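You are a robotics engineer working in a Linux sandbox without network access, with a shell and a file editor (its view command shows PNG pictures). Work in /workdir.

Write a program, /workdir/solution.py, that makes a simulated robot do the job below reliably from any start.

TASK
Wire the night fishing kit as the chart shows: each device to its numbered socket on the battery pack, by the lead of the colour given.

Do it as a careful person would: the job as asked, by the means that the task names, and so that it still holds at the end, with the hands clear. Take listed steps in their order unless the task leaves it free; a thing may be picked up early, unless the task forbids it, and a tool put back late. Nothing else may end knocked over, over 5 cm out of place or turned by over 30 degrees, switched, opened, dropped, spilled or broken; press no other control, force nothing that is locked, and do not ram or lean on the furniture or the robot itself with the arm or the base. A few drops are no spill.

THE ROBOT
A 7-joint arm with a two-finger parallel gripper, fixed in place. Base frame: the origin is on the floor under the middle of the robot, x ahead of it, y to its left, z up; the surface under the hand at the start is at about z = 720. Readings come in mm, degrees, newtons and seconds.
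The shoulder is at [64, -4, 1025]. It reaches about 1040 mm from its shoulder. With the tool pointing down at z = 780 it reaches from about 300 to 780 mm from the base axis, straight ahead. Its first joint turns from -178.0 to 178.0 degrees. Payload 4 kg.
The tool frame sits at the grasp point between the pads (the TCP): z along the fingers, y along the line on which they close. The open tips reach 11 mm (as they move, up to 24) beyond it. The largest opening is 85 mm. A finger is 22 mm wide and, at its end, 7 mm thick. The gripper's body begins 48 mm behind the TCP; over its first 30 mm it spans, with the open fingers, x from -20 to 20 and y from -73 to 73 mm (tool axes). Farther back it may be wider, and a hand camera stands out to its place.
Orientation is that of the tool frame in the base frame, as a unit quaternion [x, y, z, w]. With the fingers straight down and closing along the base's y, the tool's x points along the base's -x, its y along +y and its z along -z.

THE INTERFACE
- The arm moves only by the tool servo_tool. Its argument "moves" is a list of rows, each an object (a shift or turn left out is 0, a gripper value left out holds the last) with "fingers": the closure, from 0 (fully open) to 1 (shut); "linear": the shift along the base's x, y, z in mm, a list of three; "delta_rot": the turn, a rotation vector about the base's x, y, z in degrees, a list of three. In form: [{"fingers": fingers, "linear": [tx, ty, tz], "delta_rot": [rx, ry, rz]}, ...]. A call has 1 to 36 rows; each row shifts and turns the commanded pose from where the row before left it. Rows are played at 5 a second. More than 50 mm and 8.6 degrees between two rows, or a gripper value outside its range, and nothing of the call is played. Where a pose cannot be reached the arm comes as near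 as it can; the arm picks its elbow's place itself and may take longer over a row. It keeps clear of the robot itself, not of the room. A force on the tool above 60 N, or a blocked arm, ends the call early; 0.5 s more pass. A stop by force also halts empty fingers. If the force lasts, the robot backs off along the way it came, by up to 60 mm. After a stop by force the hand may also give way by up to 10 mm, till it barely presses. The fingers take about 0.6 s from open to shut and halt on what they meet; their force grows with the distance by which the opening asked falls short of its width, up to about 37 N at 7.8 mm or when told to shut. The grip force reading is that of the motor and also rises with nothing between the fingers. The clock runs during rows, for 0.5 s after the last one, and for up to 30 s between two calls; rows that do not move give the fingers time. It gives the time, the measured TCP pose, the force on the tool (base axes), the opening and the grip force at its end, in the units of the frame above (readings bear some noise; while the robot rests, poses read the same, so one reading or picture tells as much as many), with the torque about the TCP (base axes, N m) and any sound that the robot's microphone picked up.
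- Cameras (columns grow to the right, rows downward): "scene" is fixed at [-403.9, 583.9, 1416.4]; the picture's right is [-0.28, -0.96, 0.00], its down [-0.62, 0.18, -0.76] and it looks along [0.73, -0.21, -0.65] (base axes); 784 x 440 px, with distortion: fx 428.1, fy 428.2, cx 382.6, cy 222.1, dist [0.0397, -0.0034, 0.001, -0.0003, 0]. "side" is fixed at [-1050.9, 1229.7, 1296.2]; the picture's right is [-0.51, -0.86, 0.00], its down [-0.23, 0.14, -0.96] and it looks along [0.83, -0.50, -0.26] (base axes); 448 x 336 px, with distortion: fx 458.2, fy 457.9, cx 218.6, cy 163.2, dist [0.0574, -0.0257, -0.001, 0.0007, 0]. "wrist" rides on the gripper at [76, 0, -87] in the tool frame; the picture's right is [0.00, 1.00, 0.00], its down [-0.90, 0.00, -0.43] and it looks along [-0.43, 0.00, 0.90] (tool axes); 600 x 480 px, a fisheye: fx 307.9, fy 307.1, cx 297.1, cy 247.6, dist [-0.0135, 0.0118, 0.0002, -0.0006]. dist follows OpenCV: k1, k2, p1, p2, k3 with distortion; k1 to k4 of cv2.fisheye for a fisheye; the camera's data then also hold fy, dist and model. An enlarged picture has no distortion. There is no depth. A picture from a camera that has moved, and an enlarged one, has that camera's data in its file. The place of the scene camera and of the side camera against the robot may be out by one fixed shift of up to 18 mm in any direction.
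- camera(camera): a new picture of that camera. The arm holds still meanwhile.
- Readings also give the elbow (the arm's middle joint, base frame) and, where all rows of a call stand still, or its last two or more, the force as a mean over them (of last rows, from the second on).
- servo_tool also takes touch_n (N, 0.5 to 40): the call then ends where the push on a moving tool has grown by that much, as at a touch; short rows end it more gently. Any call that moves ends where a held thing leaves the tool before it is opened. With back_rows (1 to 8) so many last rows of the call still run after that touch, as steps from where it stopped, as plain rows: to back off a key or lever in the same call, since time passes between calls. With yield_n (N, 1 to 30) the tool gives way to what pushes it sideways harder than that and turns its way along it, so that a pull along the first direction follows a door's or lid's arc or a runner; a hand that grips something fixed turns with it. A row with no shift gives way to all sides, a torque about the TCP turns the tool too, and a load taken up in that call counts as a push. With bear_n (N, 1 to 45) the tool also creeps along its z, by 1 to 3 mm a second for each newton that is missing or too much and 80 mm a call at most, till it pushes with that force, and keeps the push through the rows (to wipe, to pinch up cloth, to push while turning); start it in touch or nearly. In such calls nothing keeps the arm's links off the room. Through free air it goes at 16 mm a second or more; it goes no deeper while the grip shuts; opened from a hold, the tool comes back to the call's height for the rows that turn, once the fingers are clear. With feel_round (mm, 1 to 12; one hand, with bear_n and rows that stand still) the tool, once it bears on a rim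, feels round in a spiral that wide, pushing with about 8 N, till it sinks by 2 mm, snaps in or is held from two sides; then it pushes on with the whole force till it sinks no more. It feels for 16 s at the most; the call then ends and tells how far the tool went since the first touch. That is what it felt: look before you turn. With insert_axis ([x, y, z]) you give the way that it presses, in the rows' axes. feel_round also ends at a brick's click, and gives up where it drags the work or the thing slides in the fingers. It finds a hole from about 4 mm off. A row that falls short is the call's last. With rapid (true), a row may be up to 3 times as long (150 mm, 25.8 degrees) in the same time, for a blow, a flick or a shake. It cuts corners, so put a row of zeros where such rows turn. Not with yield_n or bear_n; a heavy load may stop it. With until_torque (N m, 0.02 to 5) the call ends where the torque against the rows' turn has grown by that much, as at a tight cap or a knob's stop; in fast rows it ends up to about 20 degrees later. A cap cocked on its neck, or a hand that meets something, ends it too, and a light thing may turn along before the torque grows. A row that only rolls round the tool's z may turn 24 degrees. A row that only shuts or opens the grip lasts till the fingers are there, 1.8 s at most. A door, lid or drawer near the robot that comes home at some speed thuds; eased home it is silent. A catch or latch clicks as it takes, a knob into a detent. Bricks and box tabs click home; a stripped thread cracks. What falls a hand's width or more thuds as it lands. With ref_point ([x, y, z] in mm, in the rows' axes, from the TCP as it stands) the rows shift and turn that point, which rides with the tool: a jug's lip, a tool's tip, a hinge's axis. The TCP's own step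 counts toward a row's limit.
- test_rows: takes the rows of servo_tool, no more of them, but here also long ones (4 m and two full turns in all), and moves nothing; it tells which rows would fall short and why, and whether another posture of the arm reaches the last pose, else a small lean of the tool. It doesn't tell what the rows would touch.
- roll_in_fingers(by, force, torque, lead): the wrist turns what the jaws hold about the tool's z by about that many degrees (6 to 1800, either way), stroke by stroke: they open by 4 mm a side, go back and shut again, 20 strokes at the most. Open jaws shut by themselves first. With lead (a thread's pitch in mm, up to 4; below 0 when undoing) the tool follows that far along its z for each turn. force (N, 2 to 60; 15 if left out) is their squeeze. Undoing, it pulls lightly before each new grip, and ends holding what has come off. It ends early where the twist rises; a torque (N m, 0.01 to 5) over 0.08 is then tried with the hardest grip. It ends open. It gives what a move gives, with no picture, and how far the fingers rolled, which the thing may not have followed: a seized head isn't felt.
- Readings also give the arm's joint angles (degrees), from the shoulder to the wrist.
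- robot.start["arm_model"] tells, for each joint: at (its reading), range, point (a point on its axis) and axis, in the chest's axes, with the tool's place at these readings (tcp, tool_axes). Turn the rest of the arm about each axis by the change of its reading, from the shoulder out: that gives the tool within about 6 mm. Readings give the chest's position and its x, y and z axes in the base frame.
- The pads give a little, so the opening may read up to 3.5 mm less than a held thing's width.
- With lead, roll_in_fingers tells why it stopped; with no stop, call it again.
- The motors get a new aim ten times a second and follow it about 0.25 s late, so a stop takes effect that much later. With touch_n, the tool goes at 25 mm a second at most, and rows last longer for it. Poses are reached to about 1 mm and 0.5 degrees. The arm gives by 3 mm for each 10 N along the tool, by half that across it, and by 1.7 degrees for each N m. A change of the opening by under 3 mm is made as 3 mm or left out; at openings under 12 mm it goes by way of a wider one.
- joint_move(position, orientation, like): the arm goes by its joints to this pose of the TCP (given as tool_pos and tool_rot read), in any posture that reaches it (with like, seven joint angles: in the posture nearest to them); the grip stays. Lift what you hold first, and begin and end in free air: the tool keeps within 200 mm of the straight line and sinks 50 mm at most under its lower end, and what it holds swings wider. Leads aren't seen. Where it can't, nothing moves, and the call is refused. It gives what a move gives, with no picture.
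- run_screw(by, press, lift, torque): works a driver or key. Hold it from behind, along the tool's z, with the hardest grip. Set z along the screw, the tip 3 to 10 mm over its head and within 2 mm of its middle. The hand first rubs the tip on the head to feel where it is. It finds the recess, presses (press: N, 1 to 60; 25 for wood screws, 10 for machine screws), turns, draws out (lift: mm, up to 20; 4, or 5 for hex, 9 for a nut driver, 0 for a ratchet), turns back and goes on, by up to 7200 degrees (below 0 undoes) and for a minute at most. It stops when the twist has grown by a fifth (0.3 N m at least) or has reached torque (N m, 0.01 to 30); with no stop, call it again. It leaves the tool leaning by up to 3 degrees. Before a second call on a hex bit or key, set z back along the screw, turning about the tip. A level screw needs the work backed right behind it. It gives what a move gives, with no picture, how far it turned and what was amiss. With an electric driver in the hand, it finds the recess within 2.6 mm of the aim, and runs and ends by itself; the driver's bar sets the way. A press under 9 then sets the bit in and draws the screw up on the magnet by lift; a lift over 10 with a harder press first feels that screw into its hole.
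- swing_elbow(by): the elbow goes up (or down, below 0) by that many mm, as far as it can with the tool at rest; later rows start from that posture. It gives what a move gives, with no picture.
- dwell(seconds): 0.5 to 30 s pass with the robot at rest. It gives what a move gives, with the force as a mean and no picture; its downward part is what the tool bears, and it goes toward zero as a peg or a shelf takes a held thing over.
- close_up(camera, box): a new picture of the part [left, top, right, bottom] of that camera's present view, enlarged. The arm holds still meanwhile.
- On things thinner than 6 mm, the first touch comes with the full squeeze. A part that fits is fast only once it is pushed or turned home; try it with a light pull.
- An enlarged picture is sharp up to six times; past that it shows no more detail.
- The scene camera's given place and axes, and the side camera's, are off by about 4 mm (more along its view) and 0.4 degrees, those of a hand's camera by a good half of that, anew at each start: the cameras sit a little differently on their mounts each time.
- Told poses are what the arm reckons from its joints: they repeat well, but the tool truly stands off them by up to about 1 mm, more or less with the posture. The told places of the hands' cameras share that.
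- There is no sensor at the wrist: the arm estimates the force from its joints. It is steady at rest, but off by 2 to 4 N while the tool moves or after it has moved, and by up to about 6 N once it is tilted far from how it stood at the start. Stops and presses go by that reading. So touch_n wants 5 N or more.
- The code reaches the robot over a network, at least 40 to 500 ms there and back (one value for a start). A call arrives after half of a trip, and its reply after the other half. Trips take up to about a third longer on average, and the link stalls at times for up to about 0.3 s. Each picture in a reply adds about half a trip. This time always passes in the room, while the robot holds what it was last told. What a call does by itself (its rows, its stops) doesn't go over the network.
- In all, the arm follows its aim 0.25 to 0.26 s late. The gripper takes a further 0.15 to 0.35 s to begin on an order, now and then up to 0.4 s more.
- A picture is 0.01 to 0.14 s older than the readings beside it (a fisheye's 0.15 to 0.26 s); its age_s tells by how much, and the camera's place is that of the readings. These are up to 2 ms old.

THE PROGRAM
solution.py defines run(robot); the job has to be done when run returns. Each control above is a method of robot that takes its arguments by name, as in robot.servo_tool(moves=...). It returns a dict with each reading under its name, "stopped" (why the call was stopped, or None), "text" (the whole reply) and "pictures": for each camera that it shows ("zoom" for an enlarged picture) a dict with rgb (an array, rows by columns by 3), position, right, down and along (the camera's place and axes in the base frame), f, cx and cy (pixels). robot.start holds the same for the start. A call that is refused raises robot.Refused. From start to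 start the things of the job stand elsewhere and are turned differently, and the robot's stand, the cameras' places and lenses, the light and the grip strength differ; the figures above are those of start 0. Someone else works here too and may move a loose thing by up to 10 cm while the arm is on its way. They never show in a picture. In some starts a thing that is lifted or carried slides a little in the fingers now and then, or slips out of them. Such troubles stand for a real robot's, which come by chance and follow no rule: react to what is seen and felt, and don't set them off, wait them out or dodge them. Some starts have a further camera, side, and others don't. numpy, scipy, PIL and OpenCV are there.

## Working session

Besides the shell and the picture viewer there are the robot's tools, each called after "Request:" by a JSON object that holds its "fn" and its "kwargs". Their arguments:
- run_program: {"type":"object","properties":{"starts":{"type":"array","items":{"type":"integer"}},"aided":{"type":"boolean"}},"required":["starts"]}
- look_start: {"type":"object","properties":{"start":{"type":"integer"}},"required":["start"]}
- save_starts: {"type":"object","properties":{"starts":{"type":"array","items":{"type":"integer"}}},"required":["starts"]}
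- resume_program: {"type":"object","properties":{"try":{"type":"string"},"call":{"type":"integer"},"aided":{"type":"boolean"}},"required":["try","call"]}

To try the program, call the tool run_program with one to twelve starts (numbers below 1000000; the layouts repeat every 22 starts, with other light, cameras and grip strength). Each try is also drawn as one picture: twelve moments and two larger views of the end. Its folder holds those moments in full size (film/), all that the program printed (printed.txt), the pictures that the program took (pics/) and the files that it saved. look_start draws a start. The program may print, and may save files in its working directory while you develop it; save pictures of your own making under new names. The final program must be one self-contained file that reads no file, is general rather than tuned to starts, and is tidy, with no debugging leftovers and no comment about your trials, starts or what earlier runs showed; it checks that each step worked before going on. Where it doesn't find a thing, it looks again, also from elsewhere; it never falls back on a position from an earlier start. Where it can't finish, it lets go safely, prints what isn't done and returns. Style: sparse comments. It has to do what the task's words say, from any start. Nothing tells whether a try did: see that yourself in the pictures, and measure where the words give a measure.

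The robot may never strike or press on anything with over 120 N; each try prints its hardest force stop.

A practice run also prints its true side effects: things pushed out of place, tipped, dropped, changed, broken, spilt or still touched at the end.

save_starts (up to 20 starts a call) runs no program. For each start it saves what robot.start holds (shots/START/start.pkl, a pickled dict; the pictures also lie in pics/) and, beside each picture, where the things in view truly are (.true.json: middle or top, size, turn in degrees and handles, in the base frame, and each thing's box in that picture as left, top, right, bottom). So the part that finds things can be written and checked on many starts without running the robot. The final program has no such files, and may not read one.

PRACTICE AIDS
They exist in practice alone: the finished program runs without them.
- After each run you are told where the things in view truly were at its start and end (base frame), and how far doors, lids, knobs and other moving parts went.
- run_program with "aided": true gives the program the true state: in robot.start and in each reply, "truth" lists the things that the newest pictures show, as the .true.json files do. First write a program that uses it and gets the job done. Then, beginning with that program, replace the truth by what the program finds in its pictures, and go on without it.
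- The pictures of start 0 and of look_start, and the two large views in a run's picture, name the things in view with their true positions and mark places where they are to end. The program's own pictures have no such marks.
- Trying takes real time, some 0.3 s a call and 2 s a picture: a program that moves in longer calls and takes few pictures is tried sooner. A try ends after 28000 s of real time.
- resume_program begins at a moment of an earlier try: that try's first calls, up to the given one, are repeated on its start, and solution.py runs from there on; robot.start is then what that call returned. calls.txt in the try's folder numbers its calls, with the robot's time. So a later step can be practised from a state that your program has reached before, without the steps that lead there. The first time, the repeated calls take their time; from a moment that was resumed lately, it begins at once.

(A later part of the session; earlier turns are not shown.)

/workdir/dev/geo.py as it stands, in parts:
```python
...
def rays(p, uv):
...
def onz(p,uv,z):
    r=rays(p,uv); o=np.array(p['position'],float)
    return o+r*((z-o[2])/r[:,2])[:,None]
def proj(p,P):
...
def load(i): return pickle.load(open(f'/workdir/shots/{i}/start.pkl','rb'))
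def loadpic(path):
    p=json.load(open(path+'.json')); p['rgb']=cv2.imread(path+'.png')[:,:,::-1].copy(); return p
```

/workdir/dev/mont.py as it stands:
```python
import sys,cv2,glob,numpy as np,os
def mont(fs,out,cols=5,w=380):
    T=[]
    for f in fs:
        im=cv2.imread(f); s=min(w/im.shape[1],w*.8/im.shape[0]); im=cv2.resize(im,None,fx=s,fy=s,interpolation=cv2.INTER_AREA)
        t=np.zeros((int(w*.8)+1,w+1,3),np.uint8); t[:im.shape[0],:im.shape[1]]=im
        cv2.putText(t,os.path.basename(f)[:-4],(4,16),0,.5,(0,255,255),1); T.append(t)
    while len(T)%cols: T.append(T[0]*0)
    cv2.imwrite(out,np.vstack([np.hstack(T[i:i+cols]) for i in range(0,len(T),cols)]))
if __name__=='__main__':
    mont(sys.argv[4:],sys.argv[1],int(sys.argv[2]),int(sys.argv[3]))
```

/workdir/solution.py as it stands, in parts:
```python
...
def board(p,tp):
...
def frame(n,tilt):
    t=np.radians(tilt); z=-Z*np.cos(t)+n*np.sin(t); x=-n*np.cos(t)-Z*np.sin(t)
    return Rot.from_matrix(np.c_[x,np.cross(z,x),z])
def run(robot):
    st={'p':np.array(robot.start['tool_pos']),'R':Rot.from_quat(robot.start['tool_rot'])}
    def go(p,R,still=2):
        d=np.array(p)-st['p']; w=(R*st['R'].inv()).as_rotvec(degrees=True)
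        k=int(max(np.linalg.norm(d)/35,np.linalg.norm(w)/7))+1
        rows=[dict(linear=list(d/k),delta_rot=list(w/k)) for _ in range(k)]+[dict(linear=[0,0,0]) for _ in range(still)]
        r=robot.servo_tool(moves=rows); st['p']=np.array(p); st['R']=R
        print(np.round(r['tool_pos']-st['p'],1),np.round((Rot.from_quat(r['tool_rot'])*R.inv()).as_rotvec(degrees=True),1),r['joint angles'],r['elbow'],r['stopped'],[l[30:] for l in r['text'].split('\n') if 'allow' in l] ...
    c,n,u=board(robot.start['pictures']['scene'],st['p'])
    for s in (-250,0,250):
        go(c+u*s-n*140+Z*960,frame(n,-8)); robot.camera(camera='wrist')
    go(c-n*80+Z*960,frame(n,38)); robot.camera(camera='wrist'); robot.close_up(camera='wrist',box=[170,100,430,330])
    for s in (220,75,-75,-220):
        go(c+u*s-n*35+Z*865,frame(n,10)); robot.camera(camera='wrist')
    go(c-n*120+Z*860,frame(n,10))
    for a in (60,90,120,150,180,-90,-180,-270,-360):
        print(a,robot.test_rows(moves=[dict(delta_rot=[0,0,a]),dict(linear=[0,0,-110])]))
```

View /workdir/v/a.png

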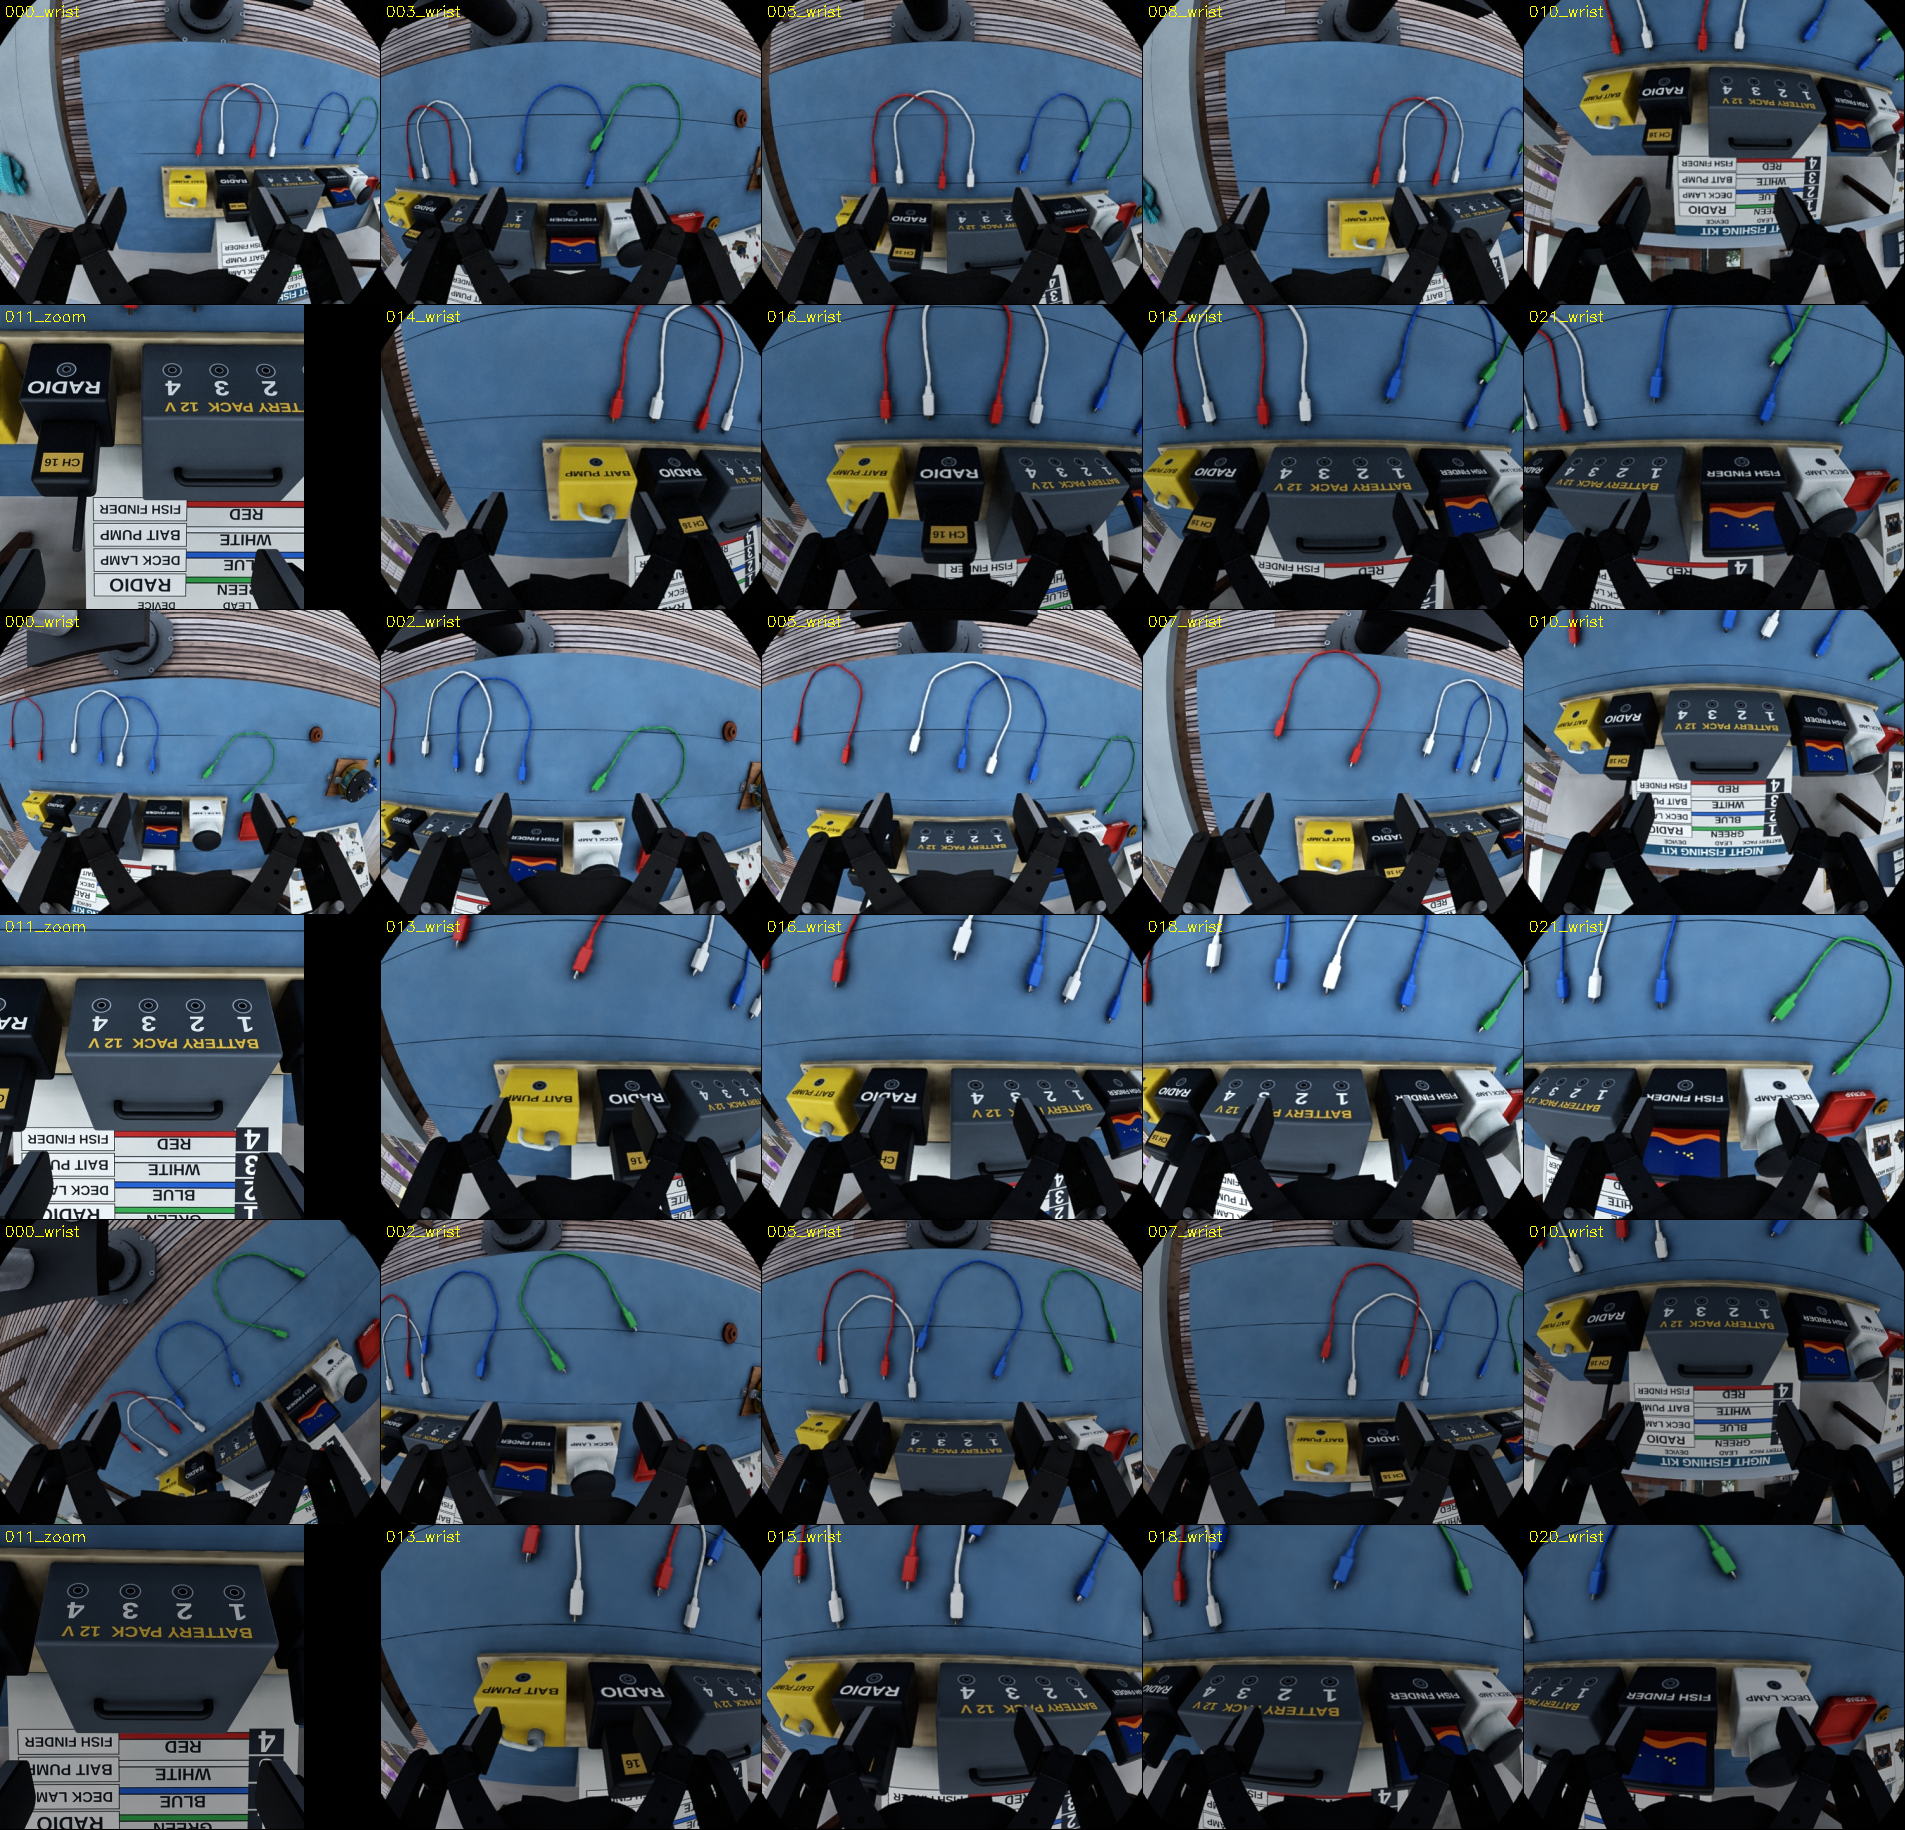

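```bash
cd /workdir; cat > dev/t3.py <<'E'
import sys,time; sys.path.insert(0,'dev')
from geo import *
np.set_printoptions(precision=2,suppress=True,linewidth=200)
def chroma(im):
    l=np.log(im+8.); return np.stack([l[...,0]-l[...,2],l[...,1]-(l[...,0]+l[...,2])/2,l.mean(-1)],-1)
for i in range(24):
    s=load(i); p=s['pictures']['wrist']; c=chroma(p['rgb'])
    m=(c[...,0]<-.4)&(c[...,2]>3.9); m[290:]=0
    ref=np.median(c[m],0)
    T=json.load(open(f'shots/{i}/pics/000_wrist.true.json'))['things']
    o={}
    for t in T:
        if 'plug' in t['name']:
            x,y=np.round(proj(p,t['centre'])).astype(int)
            if 30<x<570 and 30<y<285: o[t['name'][0]]=np.median(c[y-1:y+2,x-1:x+2].reshape(-1,3),0)-ref
    print(i,ref,*[f'{k}{o[k]}' for k in 'bwgr' if k in o])
# shelf edge from two views
def tri(obs):
    A=np.zeros((3,3));b=np.zeros(3)
    for p,uv in obs:
        r=rays(p,[uv])[0];M=np.eye(3)-np.outer(r,r);A+=M;b+=M@np.array(p['position'])
    return np.linalg.solve(A,b)
s=load(0)['pictures']; n=np.array([.707,.707,0]);u=np.array([.707,-.707,0]);c=np.array([382.9,493.7,0])
X=tri([(s['scene'],(341,16)),(s['side'],(151,98))]); print((X-c)@u,(X-c)@n,X[2])
d='runs/005_start7/pics/'; a,b=loadpic(d+'010_wrist'),loadpic(d+'016_wrist')
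E
python3 dev/t3.py
```

```text
0 [-0.7   0.05  4.81] b[-0.85 -0.01 -0.15] w[ 0.67 -0.04  0.75] g[ 0.34  0.76 -0.18] r[ 1.75 -0.64 -0.17]
1 [-0.65  0.06  4.78] b[-1.03  0.01 -0.42] w[ 0.59 -0.05  0.73] g[ 0.33  0.66 -0.06] r[ 1.71 -0.64 -0.4 ]
2 [-0.66  0.04  4.74] b[-0.97  0.02 -0.21] w[ 0.62 -0.05  0.79] g[-0.16  0.69 -1.03] r[ 1.77 -0.65 -0.24]
3 [-0.62  0.05  4.78] b[-0.98  0.05 -0.18] w[ 0.63 -0.05  0.72] g[ 0.3   0.84 -0.17] r[ 2.   -0.75 -0.53]
4 [-0.72  0.07  4.84] b[-0.93  0.   -0.2 ] w[ 0.64 -0.04  0.71] r[ 1.96 -0.7  -0.36]
5 [-0.75  0.06  4.8 ] b[-0.83  0.01 -0.22] w[ 0.62 -0.05  0.68] g[ 0.25  0.62 -0.05] r[ 1.73 -0.65 -0.35]
6 [-0.7   0.06  4.85] g[ 0.29  0.87 -0.17]
7 [-0.65  0.06  4.89] b[-0.74 -0.02 -0.16] w[ 0.6  -0.05  0.66] g[ 0.28  0.82 -0.19] r[ 1.08 -0.47 -0.12]
8 [-0.62  0.05  4.92] b[-0.82 -0.01 -0.19] w[ 0.61 -0.05  0.65] g[ 0.31  0.72 -0.09] r[ 1.75 -0.61 -0.32]
9 [-0.7   0.05  4.78] b[-0.86  0.03 -0.11] w[ 0.61 -0.05  0.72] g[ 0.35  0.67 -0.04] r[ 1.82 -0.66 -0.28]
10 [-0.68  0.06  4.76] b[-0.9  0.  -0.2] w[ 0.64 -0.05  0.72] g[ 0.04  0.94 -1.01]
11 [-0.67  0.05  4.5 ] b[-0.96  0.07 -0.15] g[ 0.32  0.81 -0.13]
12 [-0.69  0.06  4.8 ] g[ 0.31  0.88 -0.27]
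13 [-0.66  0.05  4.82] b[-0.8  -0.02 -0.15] w[ 0.6  -0.05  0.71] g[ 0.34  0.66 -0.15] r[ 2.08 -0.74 -0.47]
14 [-0.7   0.06  4.82]
15 [-0.73  0.05  4.76] b[-0.83 -0.02 -0.17] w[ 0.62 -0.05  0.64] g[ 0.3   0.73 -0.08] r[ 1.95 -0.83 -0.83]
16 [-0.59  0.05  4.59] b[-0.73 -0.02 -0.04] w[ 0.6  -0.05  0.72] g[ 0.33  0.65 -0.07] r[ 1.71 -0.61 -0.15]
17 [-0.66  0.06  4.87] b[-0.94  0.06 -0.18] w[ 0.6  -0.05  0.65] g[ 0.3   0.72 -0.16] r[ 2.01 -0.71 -0.44]
18 [-0.7   0.05  4.8 ] b[-0.93  0.01 -0.18] w[ 0.65 -0.04  0.74] g[ 0.34  0.77 -0.14] r[ 1.97 -0.71 -0.35]
19 [-0.64  0.05  4.67] b[-0.92 -0.01 -0.35] w[ 0.61 -0.05  0.75] g[ 0.2   0.81 -0.5 ] r[ 1.77 -0.65 -0.24]
20 [-0.65  0.06  4.88] b[-0.83 -0.02 -0.19] w[ 0.61 -0.05  0.67] g[ 0.29  0.65 -0.01] r[ 1.8  -0.66 -0.42]
21 [-0.79  0.06  4.8 ] b[-0.82 -0.02 -0.13] w[ 0.7  -0.02  0.75] g[-0.18  0.99 -1.03] r[ 1.83 -0.66 -0.22]
22 [-0.67  0.05  4.73] g[ 0.31  0.81 -0.17]
23 [-0.68  0.05  4.63] b[-0.9  -0.01 -0.25] w[ 0.63 -0.05  0.78] g[ 0.33  0.68 -0.11] r[ 1.87 -0.69 -0.25]
778.73968553721 457.35167374300346 978.4912746561722
```

```bash
cd /workdir; python3 - <<'E'
s=open('solution.py').read()
i=s.index('def run(robot):')
s=s[:i]+'''def run(robot):
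    st={'p':np.array(robot.start['tool_pos']),'R':Rot.from_quat(robot.start['tool_rot'])}
    log=open('log.txt','w')
    def rep(r,tag=''):
        print(tag,r['t'],np.round(r['tool_pos']-st['p'],1),np.round((Rot.from_quat(r['tool_rot'])*st['R'].inv()).as_rotvec(degrees=True),1),r['joint angles'],r['elbow'],r['stopped'],[l[-16:] if 'allow' in l else l for l in r['text'].split('\\n') if 'allow' in l or 'short' in l],file=log,flush=True)
    def go(p,R,still=2):
        d=np.array(p)-st['p']; w=(R*st['R'].inv()).as_rotvec(degrees=True)
        k=int(max(np.linalg.norm(d)/35,np.linalg.norm(w)/7))+1
        rows=[dict(linear=list(d/k),delta_rot=list(w/k)) for _ in range(k)]+[dict(linear=[0,0,0]) for _ in range(still)]
        r=robot.servo_tool(moves=rows); st['p']=np.array(p); st['R']=R; rep(r)
    def jm(p,R,like):
        try:
            r=robot.joint_move(position=list(p),orientation=list(R.as_quat()),like=like); st['p']=np.array(p); st['R']=R; rep(r,'jm'); return True
        except robot.Refused as e:
            print('refused',e,file=log,flush=True)
    c,n,u=board(robot.start['pictures']['scene'],st['p'])
    p=c-n*75+Z*1025; az=np.degrees(np.arctan2(p[1],p[0]))
    like=[az-12,10,-30,120,-110,-25,-70]
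    if not jm(p,frame(n,52),like):
        jm(p,frame(n,52),robot.start['joint angles'])
        jm(p,frame(n,52),like)
    robot.camera(camera='wrist'); robot.close_up(camera='wrist',box=[190,110,410,310]); robot.camera(camera='scene')
    for s in (-250,0,250):
        go(c+u*s-n*140+Z*960,frame(n,-8)); robot.camera(camera='wrist')
    for s in (220,75,-75,-220):
        go(c+u*s-n*45+Z*850,frame(n,25)); robot.camera(camera='wrist'); robot.close_up(camera='wrist',box=[130,170,470,330])
    go(c-n*170+Z*860,frame(n,10))
    for a in (-120,-60,0,60,120):
        m=Rot.from_rotvec([0,0,a],degrees=True).apply(n)
        go(c-n*170+Z*800,frame(m,10))
    go(c-n*170+Z*860,frame(n,10))
    for a in (150,180,210,-150,-180,-210):
        print(a,robot.test_rows(moves=[dict(delta_rot=[0,0,a]),dict(linear=[0,0,-110])])['text'],file=log,flush=True)
'''
open('solution.py','w').write(s)
E
```

```text
(no output)
```

Request:
{"fn": "run_program", "kwargs": {"starts": [7,9,11,13]}}

```text
start 7: the program ran to its end; ended at 72 s after 35 calls; force stops 0; side effects: none; picture: runs/006_start7/film.png
truly, at the start (base frame, mm): blue lead middle [351.0, 167.0, 723.0]; blue plug middle [469.0, 221.0, 726.0], turned -99.0 degrees; blue plug middle [445.0, 79.0, 726.0], turned -99.0 degrees; red lead middle [309.0, -178.0, 723.0]; red plug middle [435.0, -148.0, 726.0], turned -110.0 degrees; red plug middle [385.0, -283.0, 726.0], turned -110.0 degrees; green lead middle [440.0, 482.0, 723.0]; green plug middle [569.0, 482.0, 726.0], turned -124.0 degrees; green plug middle [488.0, 363.0, 726.0], turned -124.0 degrees; white lead middle [330.0, 94.0, 724.0]; white plug middle [453.0, 134.0, 726.0], turned -106.0 degrees; white plug middle [413.0, -5.0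, 726.0], turned -106.0 degrees
truly, at the end (base frame, mm): blue lead middle [351.0, 167.0, 723.0]; blue plug middle [469.0, 221.0, 726.0], turned -99.0 degrees; blue plug middle [445.0, 79.0, 726.0], turned -99.0 degrees; red lead middle [309.0, -178.0, 723.0]; red plug middle [435.0, -148.0, 726.0], turned -110.0 degrees; red plug middle [385.0, -283.0, 726.0], turned -110.0 degrees; green lead middle [440.0, 482.0, 723.0]; green plug middle [569.0, 482.0, 726.0], turned -124.0 degrees; green plug middle [488.0, 363.0, 726.0], turned -124.0 degrees; white lead middle [330.0, 94.0, 724.0]; white plug middle [453.0, 134.0, 726.0], turned -106.0 degrees; white plug middle [413.0, -5.0, 726.0], turned -106.0 degrees
board 0.8638566 0.0 [np.float64(556.0), np.float64(60.0), np.float64(0.0)]

start 9: the program ran to its end; ended at 53 s after 35 calls; force stops 0; side effects: none; picture: runs/006_start9/film.png
truly, at the start (base frame, mm): blue lead middle [393.0, 98.0, 723.0]; blue plug middle [501.0, 170.0, 726.0], turned -90.0 degrees; blue plug middle [501.0, 26.0, 726.0], turned -90.0 degrees; red lead middle [391.0, -326.0, 723.0]; red plug middle [446.0, -209.0, 726.0], turned -59.0 degrees; red plug middle [520.0, -333.0, 726.0], turned -59.0 degrees; green lead middle [347.0, 360.0, 723.0]; green plug middle [470.0, 398.0, 726.0], turned -107.0 degrees; green plug middle [428.0, 260.0, 726.0], turned -107.0 degrees; white lead middle [350.0, 17.0, 724.0]; white plug middle [452.0, 97.0, 726.0], turned -85.0 degrees; white plug middle [462.0, -47.0, 726.0], turned -86.0 degrees
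truly, at the end (base frame, mm): blue lead middle [393.0, 98.0, 723.0]; blue plug middle [501.0, 170.0, 726.0], turned -90.0 degrees; blue plug middle [501.0, 26.0, 726.0], turned -90.0 degrees; red lead middle [391.0, -326.0, 723.0]; red plug middle [446.0, -209.0, 726.0], turned -59.0 degrees; red plug middle [520.0, -333.0, 726.0], turned -59.0 degrees; green lead middle [347.0, 360.0, 723.0]; green plug middle [470.0, 398.0, 726.0], turned -107.0 degrees; green plug middle [428.0, 260.0, 726.0], turned -107.0 degrees; white lead middle [350.0, 17.0, 724.0]; white plug middle [452.0, 97.0, 726.0], turned -85.0 degrees; white plug middle [462.0, -47.0, 726.0], turned -86.0 degrees; wiring chart middle [852.0, 36.0, 853.0], turned -89.0 degrees
board 0.7596899 0.0 [np.float64(572.0), np.float64(32.0), np.float64(0.0)]

start 11: the program ran to its end; ended at 53 s after 35 calls; force stops 0; side effects: none; picture: runs/006_start11/film.png
truly, at the start (base frame, mm): blue lead middle [290.0, 395.0, 723.0]; blue plug middle [355.0, 507.0, 726.0], turned -64.0 degrees; blue plug middle [417.0, 377.0, 726.0], turned -64.0 degrees; red lead middle [452.0, 243.0, 724.0]; red plug middle [500.0, 364.0, 726.0], turned -54.0 degrees; red plug middle [580.0, 244.0, 726.0], turned -56.0 degrees; green lead middle [151.0, 511.0, 723.0]; green plug middle [104.0, 631.0, 726.0], turned -13.0 degrees; green plug middle [244.0, 600.0, 726.0], turned -13.0 degrees; white lead middle [468.0, 301.0, 723.0]; white plug middle [495.0, 428.0, 726.0], turned -45.0 degrees; white plug middle [595.0, 325.0, 726.0], turned -46.0 degrees
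truly, at the end (base frame, mm): blue lead middle [290.0, 395.0, 723.0]; blue plug middle [355.0, 507.0, 726.0], turned -64.0 degrees; blue plug middle [417.0, 377.0, 726.0], turned -64.0 degrees; red lead middle [452.0, 243.0, 724.0]; red plug middle [500.0, 364.0, 726.0], turned -54.0 degrees; red plug middle [580.0, 244.0, 726.0], turned -56.0 degrees; green lead middle [151.0, 511.0, 723.0]; green plug middle [104.0, 631.0, 726.0], turned -13.0 degrees; green plug middle [244.0, 600.0, 726.0], turned -13.0 degrees; white lead middle [468.0, 301.0, 723.0]; white plug middle [495.0, 428.0, 726.0], turned -45.0 degrees; white plug middle [595.0, 325.0, 726.0], turned -46.0 degrees; wiring chart middle [679.0, 731.0, 853.0], turned -44.0 degrees
board 0.59918374 46.0 [np.float64(497.1779418096048), np.float64(526.3592824088554), np.float64(0.0)]

start 13: the program ran to its end; ended at 56 s after 35 calls; force stops 0; side effects: none; picture: runs/006_start13/film.png
truly, at the start (base frame, mm): blue lead middle [447.0, 337.0, 723.0]; blue plug middle [568.0, 383.0, 726.0], turned -103.0 degrees; blue plug middle [535.0, 243.0, 726.0], turned -103.0 degrees; red lead middle [461.0, 14.0, 724.0]; red plug middle [572.0, 76.0, 726.0], turned -94.0 degrees; red plug middle [564.0, -67.0, 726.0], turned -96.0 degrees; green lead middle [435.0, 508.0, 723.0]; green plug middle [563.0, 517.0, 726.0], turned -120.0 degrees; green plug middle [491.0, 392.0, 726.0], turned -120.0 degrees; white lead middle [458.0, 61.0, 723.0]; white plug middle [569.0, 133.0, 726.0], turned -90.0 degrees; white plug middle [561.0, -11.0, 726.0], turned -91.0 degrees
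truly, at the end (base frame, mm): blue lead middle [447.0, 337.0, 723.0]; blue plug middle [568.0, 383.0, 726.0], turned -103.0 degrees; blue plug middle [535.0, 243.0, 726.0], turned -103.0 degrees; red lead middle [461.0, 14.0, 724.0]; red plug middle [572.0, 76.0, 726.0], turned -94.0 degrees; red plug middle [564.0, -67.0, 726.0], turned -96.0 degrees; green lead middle [435.0, 508.0, 723.0]; green plug middle [563.0, 517.0, 726.0], turned -120.0 degrees; green plug middle [491.0, 392.0, 726.0], turned -120.0 degrees; white lead middle [458.0, 61.0, 723.0]; white plug middle [569.0, 133.0, 726.0], turned -90.0 degrees; white plug middle [561.0, -11.0, 726.0], turned -91.0 degrees
board 0.6954942 0.0 [np.float64(612.0), np.float64(188.0), np.float64(0.0)]
```

```bash
cd /workdir; for s in 7 9 11 13; do echo == $s; cut -c1-230 runs/006_start$s/log.txt | awk 'NR<4 || NR%2==0'; done
```

```text
== 7
jm 15.2 [-0.1 -0.2  0.3] [ 0.1 -0.2  0.2] [25.5, -4.1, 6.8, 141.1, -62.7, -16.7, -129.5] [35.8, -17.9, 1444.9] None []
 21.4 [-0.2  0.3  0.7] [ 0.1 -0.1  0.2] [24.0, 32.8, -23.1, 81.2, -173.0, -74.0, -46.4] [269.1, 86.1, 1379.9] None [' [130.0, -270.0]']
 24.9 [0.  0.5 0.1] [ 0.1 -0.2  0.2] [-20.8, 23.2, -40.2, 101.1, -166.9, -69.0, -23.5] [209.0, -64.0, 1413.2] None [' [160.0, -250.0]']
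 28.6 [-0.2  0.6 -0.2] [0.  0.1 0.2] [-48.4, 26.9, -33.8, 94.0, -162.2, -72.1, 9.9] [178.8, -143.9, 1401.7] None [' [190.0, -210.0]']
 35.5 [0.1 1.3 0.5] [ 0.1  0.2 -0.1] [-12.1, 25.0, -12.3, 127.3, -127.3, -5.4, -49.8] [231.9, -41.9, 1407.0] None [' [170.0, -250.0]']
 42.6 [0.1 1.1 0.2] [ 0.1  0.2 -0.1] [41.0, 33.2, -0.1, 108.2, -139.0, -25.0, -76.8] [236.8, 146.9, 1376.9] None [' [130.0, -280.0]']
 51.8 [0.5 1.  0.2] [-0.  -0.1 -0.1] [15.8, 31.8, -1.4, 120.2, -167.0, -36.0, -148.2] [275.0, 55.2, 1382.1] None [': [30.0, -360.0]']
 58.0 [0.4 1.  0.5] [-0.3 -0.1 -0.3] [-4.7, 27.9, -22.8, 135.8, -121.4, -15.7, -71.5] [253.8, -21.9, 1398.1] None [' [150.0, -270.0]']
 64.3 [0.3 0.7 0.6] [-0.1  0.1 -0.1] [-42.0, 57.3, -72.5, 121.6, -121.9, -54.5, 56.7] [314.0, -242.0, 1256.9] None [' [280.0, -130.0]']
150 every row is in reach
210 every row is in reach
-180 would fall short: row 1, 2 (row 1: joint 5, 7 at its end (1 is at the shoulder); short by 2.0 mm and 20.0 degrees; another posture of the arm reaches the last pose)
== 9
jm 12.4 [ 0.1 -0.4  0.3] [-0.1  0.   0.2] [-82.5, -13.2, -76.2, 137.9, -120.8, 15.3, -64.2] [35.9, 100.1, 1433.1] None []
 15.8 [ 0.  -0.1  0. ] [-0.1  0.3  0.2] [2.5, 43.7, -60.5, 81.0, -149.3, -80.8, -62.7] [347.0, 3.9, 1333.2] None [' [130.0, -260.0]']
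 18.4 [0.5 0.4 0.3] [-0.1  0.1  0.2] [-38.3, 36.9, -69.1, 98.0, -148.9, -77.5, -38.0] [249.0, -160.9, 1365.0] None [' [160.0, -250.0]']
 21.1 [-0.5  0.9  0.4] [0.  0.1 0.2] [-65.1, 43.5, -68.6, 88.1, -139.9, -84.9, -7.4] [171.9, -262.1, 1334.2] None [' [200.0, -200.0]']
 25.3 [0.7 0.8 0.8] [ 0.   0.  -0.1] [-44.2, 37.3, -52.3, 123.1, -97.6, -26.8, -70.1] [235.1, -180.8, 1362.0] None [' [170.0, -240.0]']
 29.5 [0.  0.9 0. ] [ 0.   0.  -0.1] [3.5, 45.0, -52.1, 108.0, -101.6, -50.6, -100.0] [354.0, 10.0, 1325.9] None [': [80.0, -270.0]']
 36.8 [0.7 0.8 0.5] [ 0.   0.1 -0.3] [-10.4, 37.0, -31.7, 117.8, -142.3, -44.1, -168.1] [305.9, -51.0, 1362.9] None [': [40.0, -360.0]']
 42.3 [0.5 0.8 0.8] [ 0.   0.1 -0.2] [-30.6, 37.8, -51.3, 133.1, -106.3, -31.9, -79.7] [275.1, -136.1, 1359.7] None [' [160.0, -260.0]']
 47.8 [0.4 0.9 0.6] [ 0.  -0.1  0.1] [-47.3, 64.9, -79.6, 118.8, -117.2, -63.9, 57.8] [309.1, -285.1, 1209.1] None [' [290.0, -130.0]']
150 every row is in reach
210 every row is in reach
-180 would fall short: row 1, 2 (row 1: joint 5, 7 at its end (1 is at the shoulder); short by 1.0 mm and 16.0 degrees; another posture of the arm reaches the last pose)
== 11
jm 12.7 [-0.1 -0.4  0.5] [-0.2 -0.1  0.1] [21.3, 24.5, -43.7, 112.3, -76.9, -23.6, -100.3] [220.9, 54.9, 1410.0] None []
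 16.0 [-0.4 -0.   0.5] [-0.2  0.   0. ] [61.2, 62.1, -55.4, 33.5, -138.5, -102.6, -43.3] [245.0, 320.0, 1226.0] None [' [140.0, -220.0]']
 18.6 [-0.  -0.3  0.3] [-0.1  0.1  0. ] [28.1, 53.7, -59.8, 59.7, -139.8, -94.1, -30.5] [360.1, 150.8, 1277.9] None [' [160.0, -220.0]']
 21.3 [-0.1 -0.1  0.1] [-0.1  0.1  0. ] [8.4, 57.0, -58.4, 50.0, -134.8, -98.8, -3.2] [408.2, 42.8, 1258.1] None [' [190.0, -190.0]']
 25.5 [ 0.3 -0.4  0.5] [-0.   0.1  0.1] [14.5, 52.9, -52.1, 90.4, -112.9, -41.1, -47.0] [384.0, 76.0, 1282.0] None [' [170.0, -220.0]']
 29.7 [ 0.  -1.1 -0.3] [-0.   0.1  0.1] [51.6, 57.3, -47.1, 74.8, -111.9, -54.1, -69.5] [284.1, 271.1, 1256.1] None [' [140.0, -240.0]']
 37.0 [-0.4  0.   0.7] [ 0.1  0.2 -0.1] [41.4, 50.8, -26.9, 82.6, -148.3, -61.6, -152.8] [307.0, 210.1, 1293.0] None [': [40.0, -350.0]']
 42.5 [-0.4 -0.5  0.5] [-0.1 -0.1  0.2] [21.0, 52.1, -52.4, 101.3, -118.7, -47.7, -56.1] [370.1, 111.0, 1287.0] None [' [160.0, -240.0]']
 48.0 [-0.7 -0.4  0.3] [ 0.  -0.1  0. ] [13.0, 73.8, -78.8, 84.1, -117.3, -77.9, 73.8] [453.9, 80.0, 1148.9] None [' [290.0, -100.0]']
150 every row is in reach
210 every row is in reach
-180 would fall short: row 1, 2 (row 1: joint 5, 7 at its end (1 is at the shoulder); short by 1.0 mm and 14.0 degrees; another posture of the arm reaches the last pose)
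== 13
jm 8.6 [-0.1  0.3  0.2] [-0.1  0.  -0.2] [33.0, 11.0, -6.9, 124.2, -89.7, -31.4, -116.4] [130.0, 38.8, 1437.9] None []
 12.8 [ 0.2 -0.1  0.1] [-0.1  0.1 -0.2] [30.9, 54.3, -40.2, 45.5, -155.2, -92.4, -58.5] [355.1, 167.8, 1273.9] None [' [120.0, -250.0]']
 15.9 [0.4 0.5 0.5] [-0.1  0.  -0.3] [-4.3, 36.9, -46.3, 83.3, -158.6, -77.3, -43.5] [306.9, -25.8, 1364.0] None [' [140.0, -250.0]']
 18.9 [-0.2  1.  -0.3] [-0.1  0.1 -0.2] [-36.9, 32.6, -46.4, 90.3, -157.2, -75.8, -14.1] [234.0, -139.0, 1382.0] None [' [170.0, -230.0]']
 24.4 [0.2 1.2 0.1] [0.1 0.  0.2] [-3.2, 33.8, -27.9, 113.8, -113.8, -24.3, -76.4] [290.9, -19.0, 1376.1] None [' [150.0, -260.0]']
 30.0 [-0.2  1.   0. ] [0.1 0.  0.1] [30.6, 50.4, -31.3, 79.7, -122.1, -51.6, -85.1] [340.0, 159.0, 1295.9] None [' [120.0, -260.0]']
 38.1 [0.5 1.8 0.1] [-0.1 -0.2  0.2] [22.2, 41.0, -12.0, 99.8, -163.3, -50.0, -163.7] [316.9, 99.0, 1343.1] None [': [20.0, -360.0]']
 43.9 [0.3 1.3 0.3] [-0.2  0.   0.1] [5.2, 38.3, -35.3, 117.3, -125.4, -33.2, -80.2] [317.0, 17.1, 1356.9] None [' [140.0, -270.0]']
 49.8 [0.3 1.  0.5] [-0.1 -0.   0. ] [-20.9, 63.0, -72.6, 106.6, -120.7, -60.3, 46.7] [403.9, -141.9, 1220.9] None [' [270.0, -140.0]']
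150 every row is in reach
210 every row is in reach
-180 would fall short: row 1, 2 (row 1: joint 5, 7 at its end (1 is at the shoulder); short by 2.0 mm and 36.0 degrees; another posture of the arm reaches the last pose)
```

```bash
cd /workdir; cat > dev/t4.py <<'E'
import sys,time; sys.path.insert(0,'dev')
from geo import *
np.set_printoptions(precision=1,suppress=True,linewidth=200)
def inboard(p,c,a):
    n=np.array([np.cos(np.radians(a)),np.sin(np.radians(a)),0]);u=np.cross(n,[0,0,1]);M=np.array([u,n,[0,0,1]])
    q=dict(p); q['position']=M@(np.array(p['position'])-c)
    for k in('right','down','along'): q[k]=M@np.array(p[k])
    return q
def tri(obs):
    A=np.zeros((3,3));b=np.zeros(3)
    for p,uv in obs:
        r=rays(p,[uv])[0];M=np.eye(3)-np.outer(r,r);A+=M;b+=M@np.array(p['position'])
    return np.linalg.solve(A,b)
a=inboard(load(0)['pictures']['scene'],np.array([383,494,0]),45)
b=inboard(load(13)['pictures']['scene'],np.array([620,188,0]),0)
c=inboard(load(12)['pictures']['scene'],np.array([372,597,0]),45)
print('shelf corner',tri([(a,(341,16)),(b,(365,36))]))
for z in (1000,1050,1100): print(z,onz(a,[(341,16),(0,160)],z),onz(b,[(365,36),(0,205)],z))
E
python3 dev/t4.py; ls runs/006_start11/pics/*.png | tr '\n' ' '; python3 dev/mont.py v/a.png 4 470 $(for s in 11 7; do ls runs/006_start$s/pics/*zoom.png | head -4; done) $(ls runs/006_start9/pics/*zoom.png | head -1) $(ls runs/006_start13/pics/*zoom.png | head -1) runs/006_start11/pics/00[1-9]_wrist.png
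```

```text
shelf corner [ 680.9  382.9 1004.9]
1000 [[ 696.8  397.8 1000. ]
 [-366.4  415.1 1000. ]] [[ 689.9  385.2 1000. ]
 [-606.2  584.5 1000. ]]
1050 [[ 538.6  290.9 1050. ]
 [-396.9  306.1 1050. ]] [[ 606.   323.3 1050. ]
 [-625.6  512.7 1050. ]]
1100 [[ 380.5  183.9 1100. ]
 [-427.3  197.1 1100. ]] [[ 522.   261.4 1100. ]
 [-645.   440.9 1100. ]]
runs/006_start11/pics/000_scene.png runs/006_start11/pics/000_side.png runs/006_start11/pics/000_wrist.png runs/006_start11/pics/003_wrist.png runs/006_start11/pics/004_zoom.png runs/006_start11/pics/005_scene.png runs/006_start11/pics/007_wrist.png runs/006_start11/pics/010_wrist.png runs/006_start11/pics/012_wrist.png runs/006_start11/pics/014_wrist.png runs/006_start11/pics/015_zoom.png runs/006_start11/pics/018_wrist.png runs/006_start11/pics/019_zoom.png runs/006_start11/pics/021_wrist.png runs/006_start11/pics/022_zoom.png runs/006_start11/pics/024_wrist.png runs/006_start11/pics/025_zoom.png 
```

View /workdir/v/a.png

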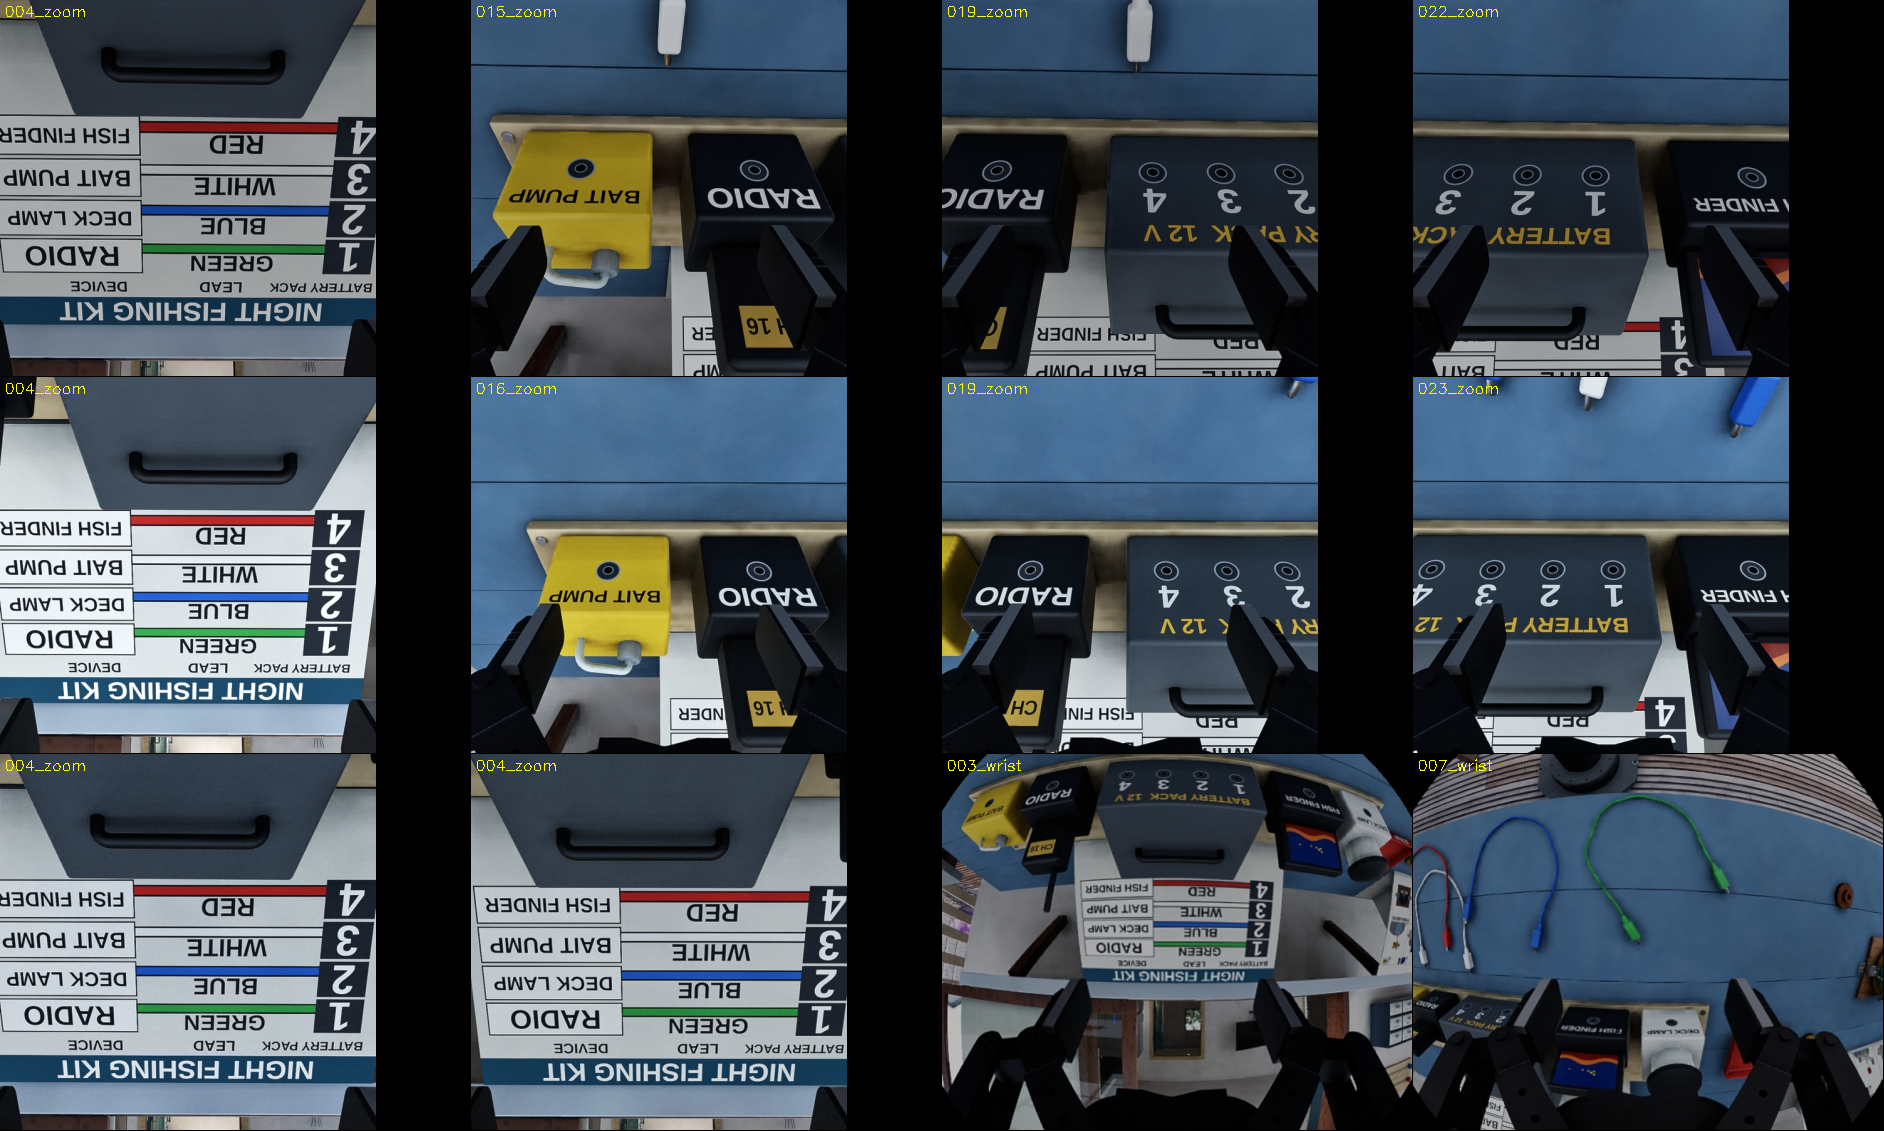

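```bash
cd /workdir; cat > dev/t5.py <<'E'
import sys,time; sys.path.insert(0,'dev')
from geo import *
from scipy.spatial.transform import Rotation as Rot
T=[]
for i in [0,3,6,7,11,12,14,22]:
    s=load(i); p=s['pictures']['wrist']; R=Rot.from_quat(s['tool_rot']); tp=np.array(s['tool_pos'])
    im=cv2.resize(p['rgb'][275:385,135:465],None,fx=2.8,fy=2.8,interpolation=cv2.INTER_CUBIC)
    for sg in (-1,1):
        P=np.array([[x,sg*y,z] for x in(-11,11) for y in (42.6,49.6) for z in (11,-26)])
        for q in proj(p,R.apply(P)+tp): cv2.circle(im,tuple(np.round((q-[135,275]+.5)*2.8-.5).astype(int)),2,(255,255,0),-1)
    T.append(im)
cv2.imwrite('v/a.png',np.vstack([np.hstack(T[k:k+2]) for k in range(0,8,2)])[:,:,::-1])
E
python3 dev/t5.py
```

```text
(no output)
```

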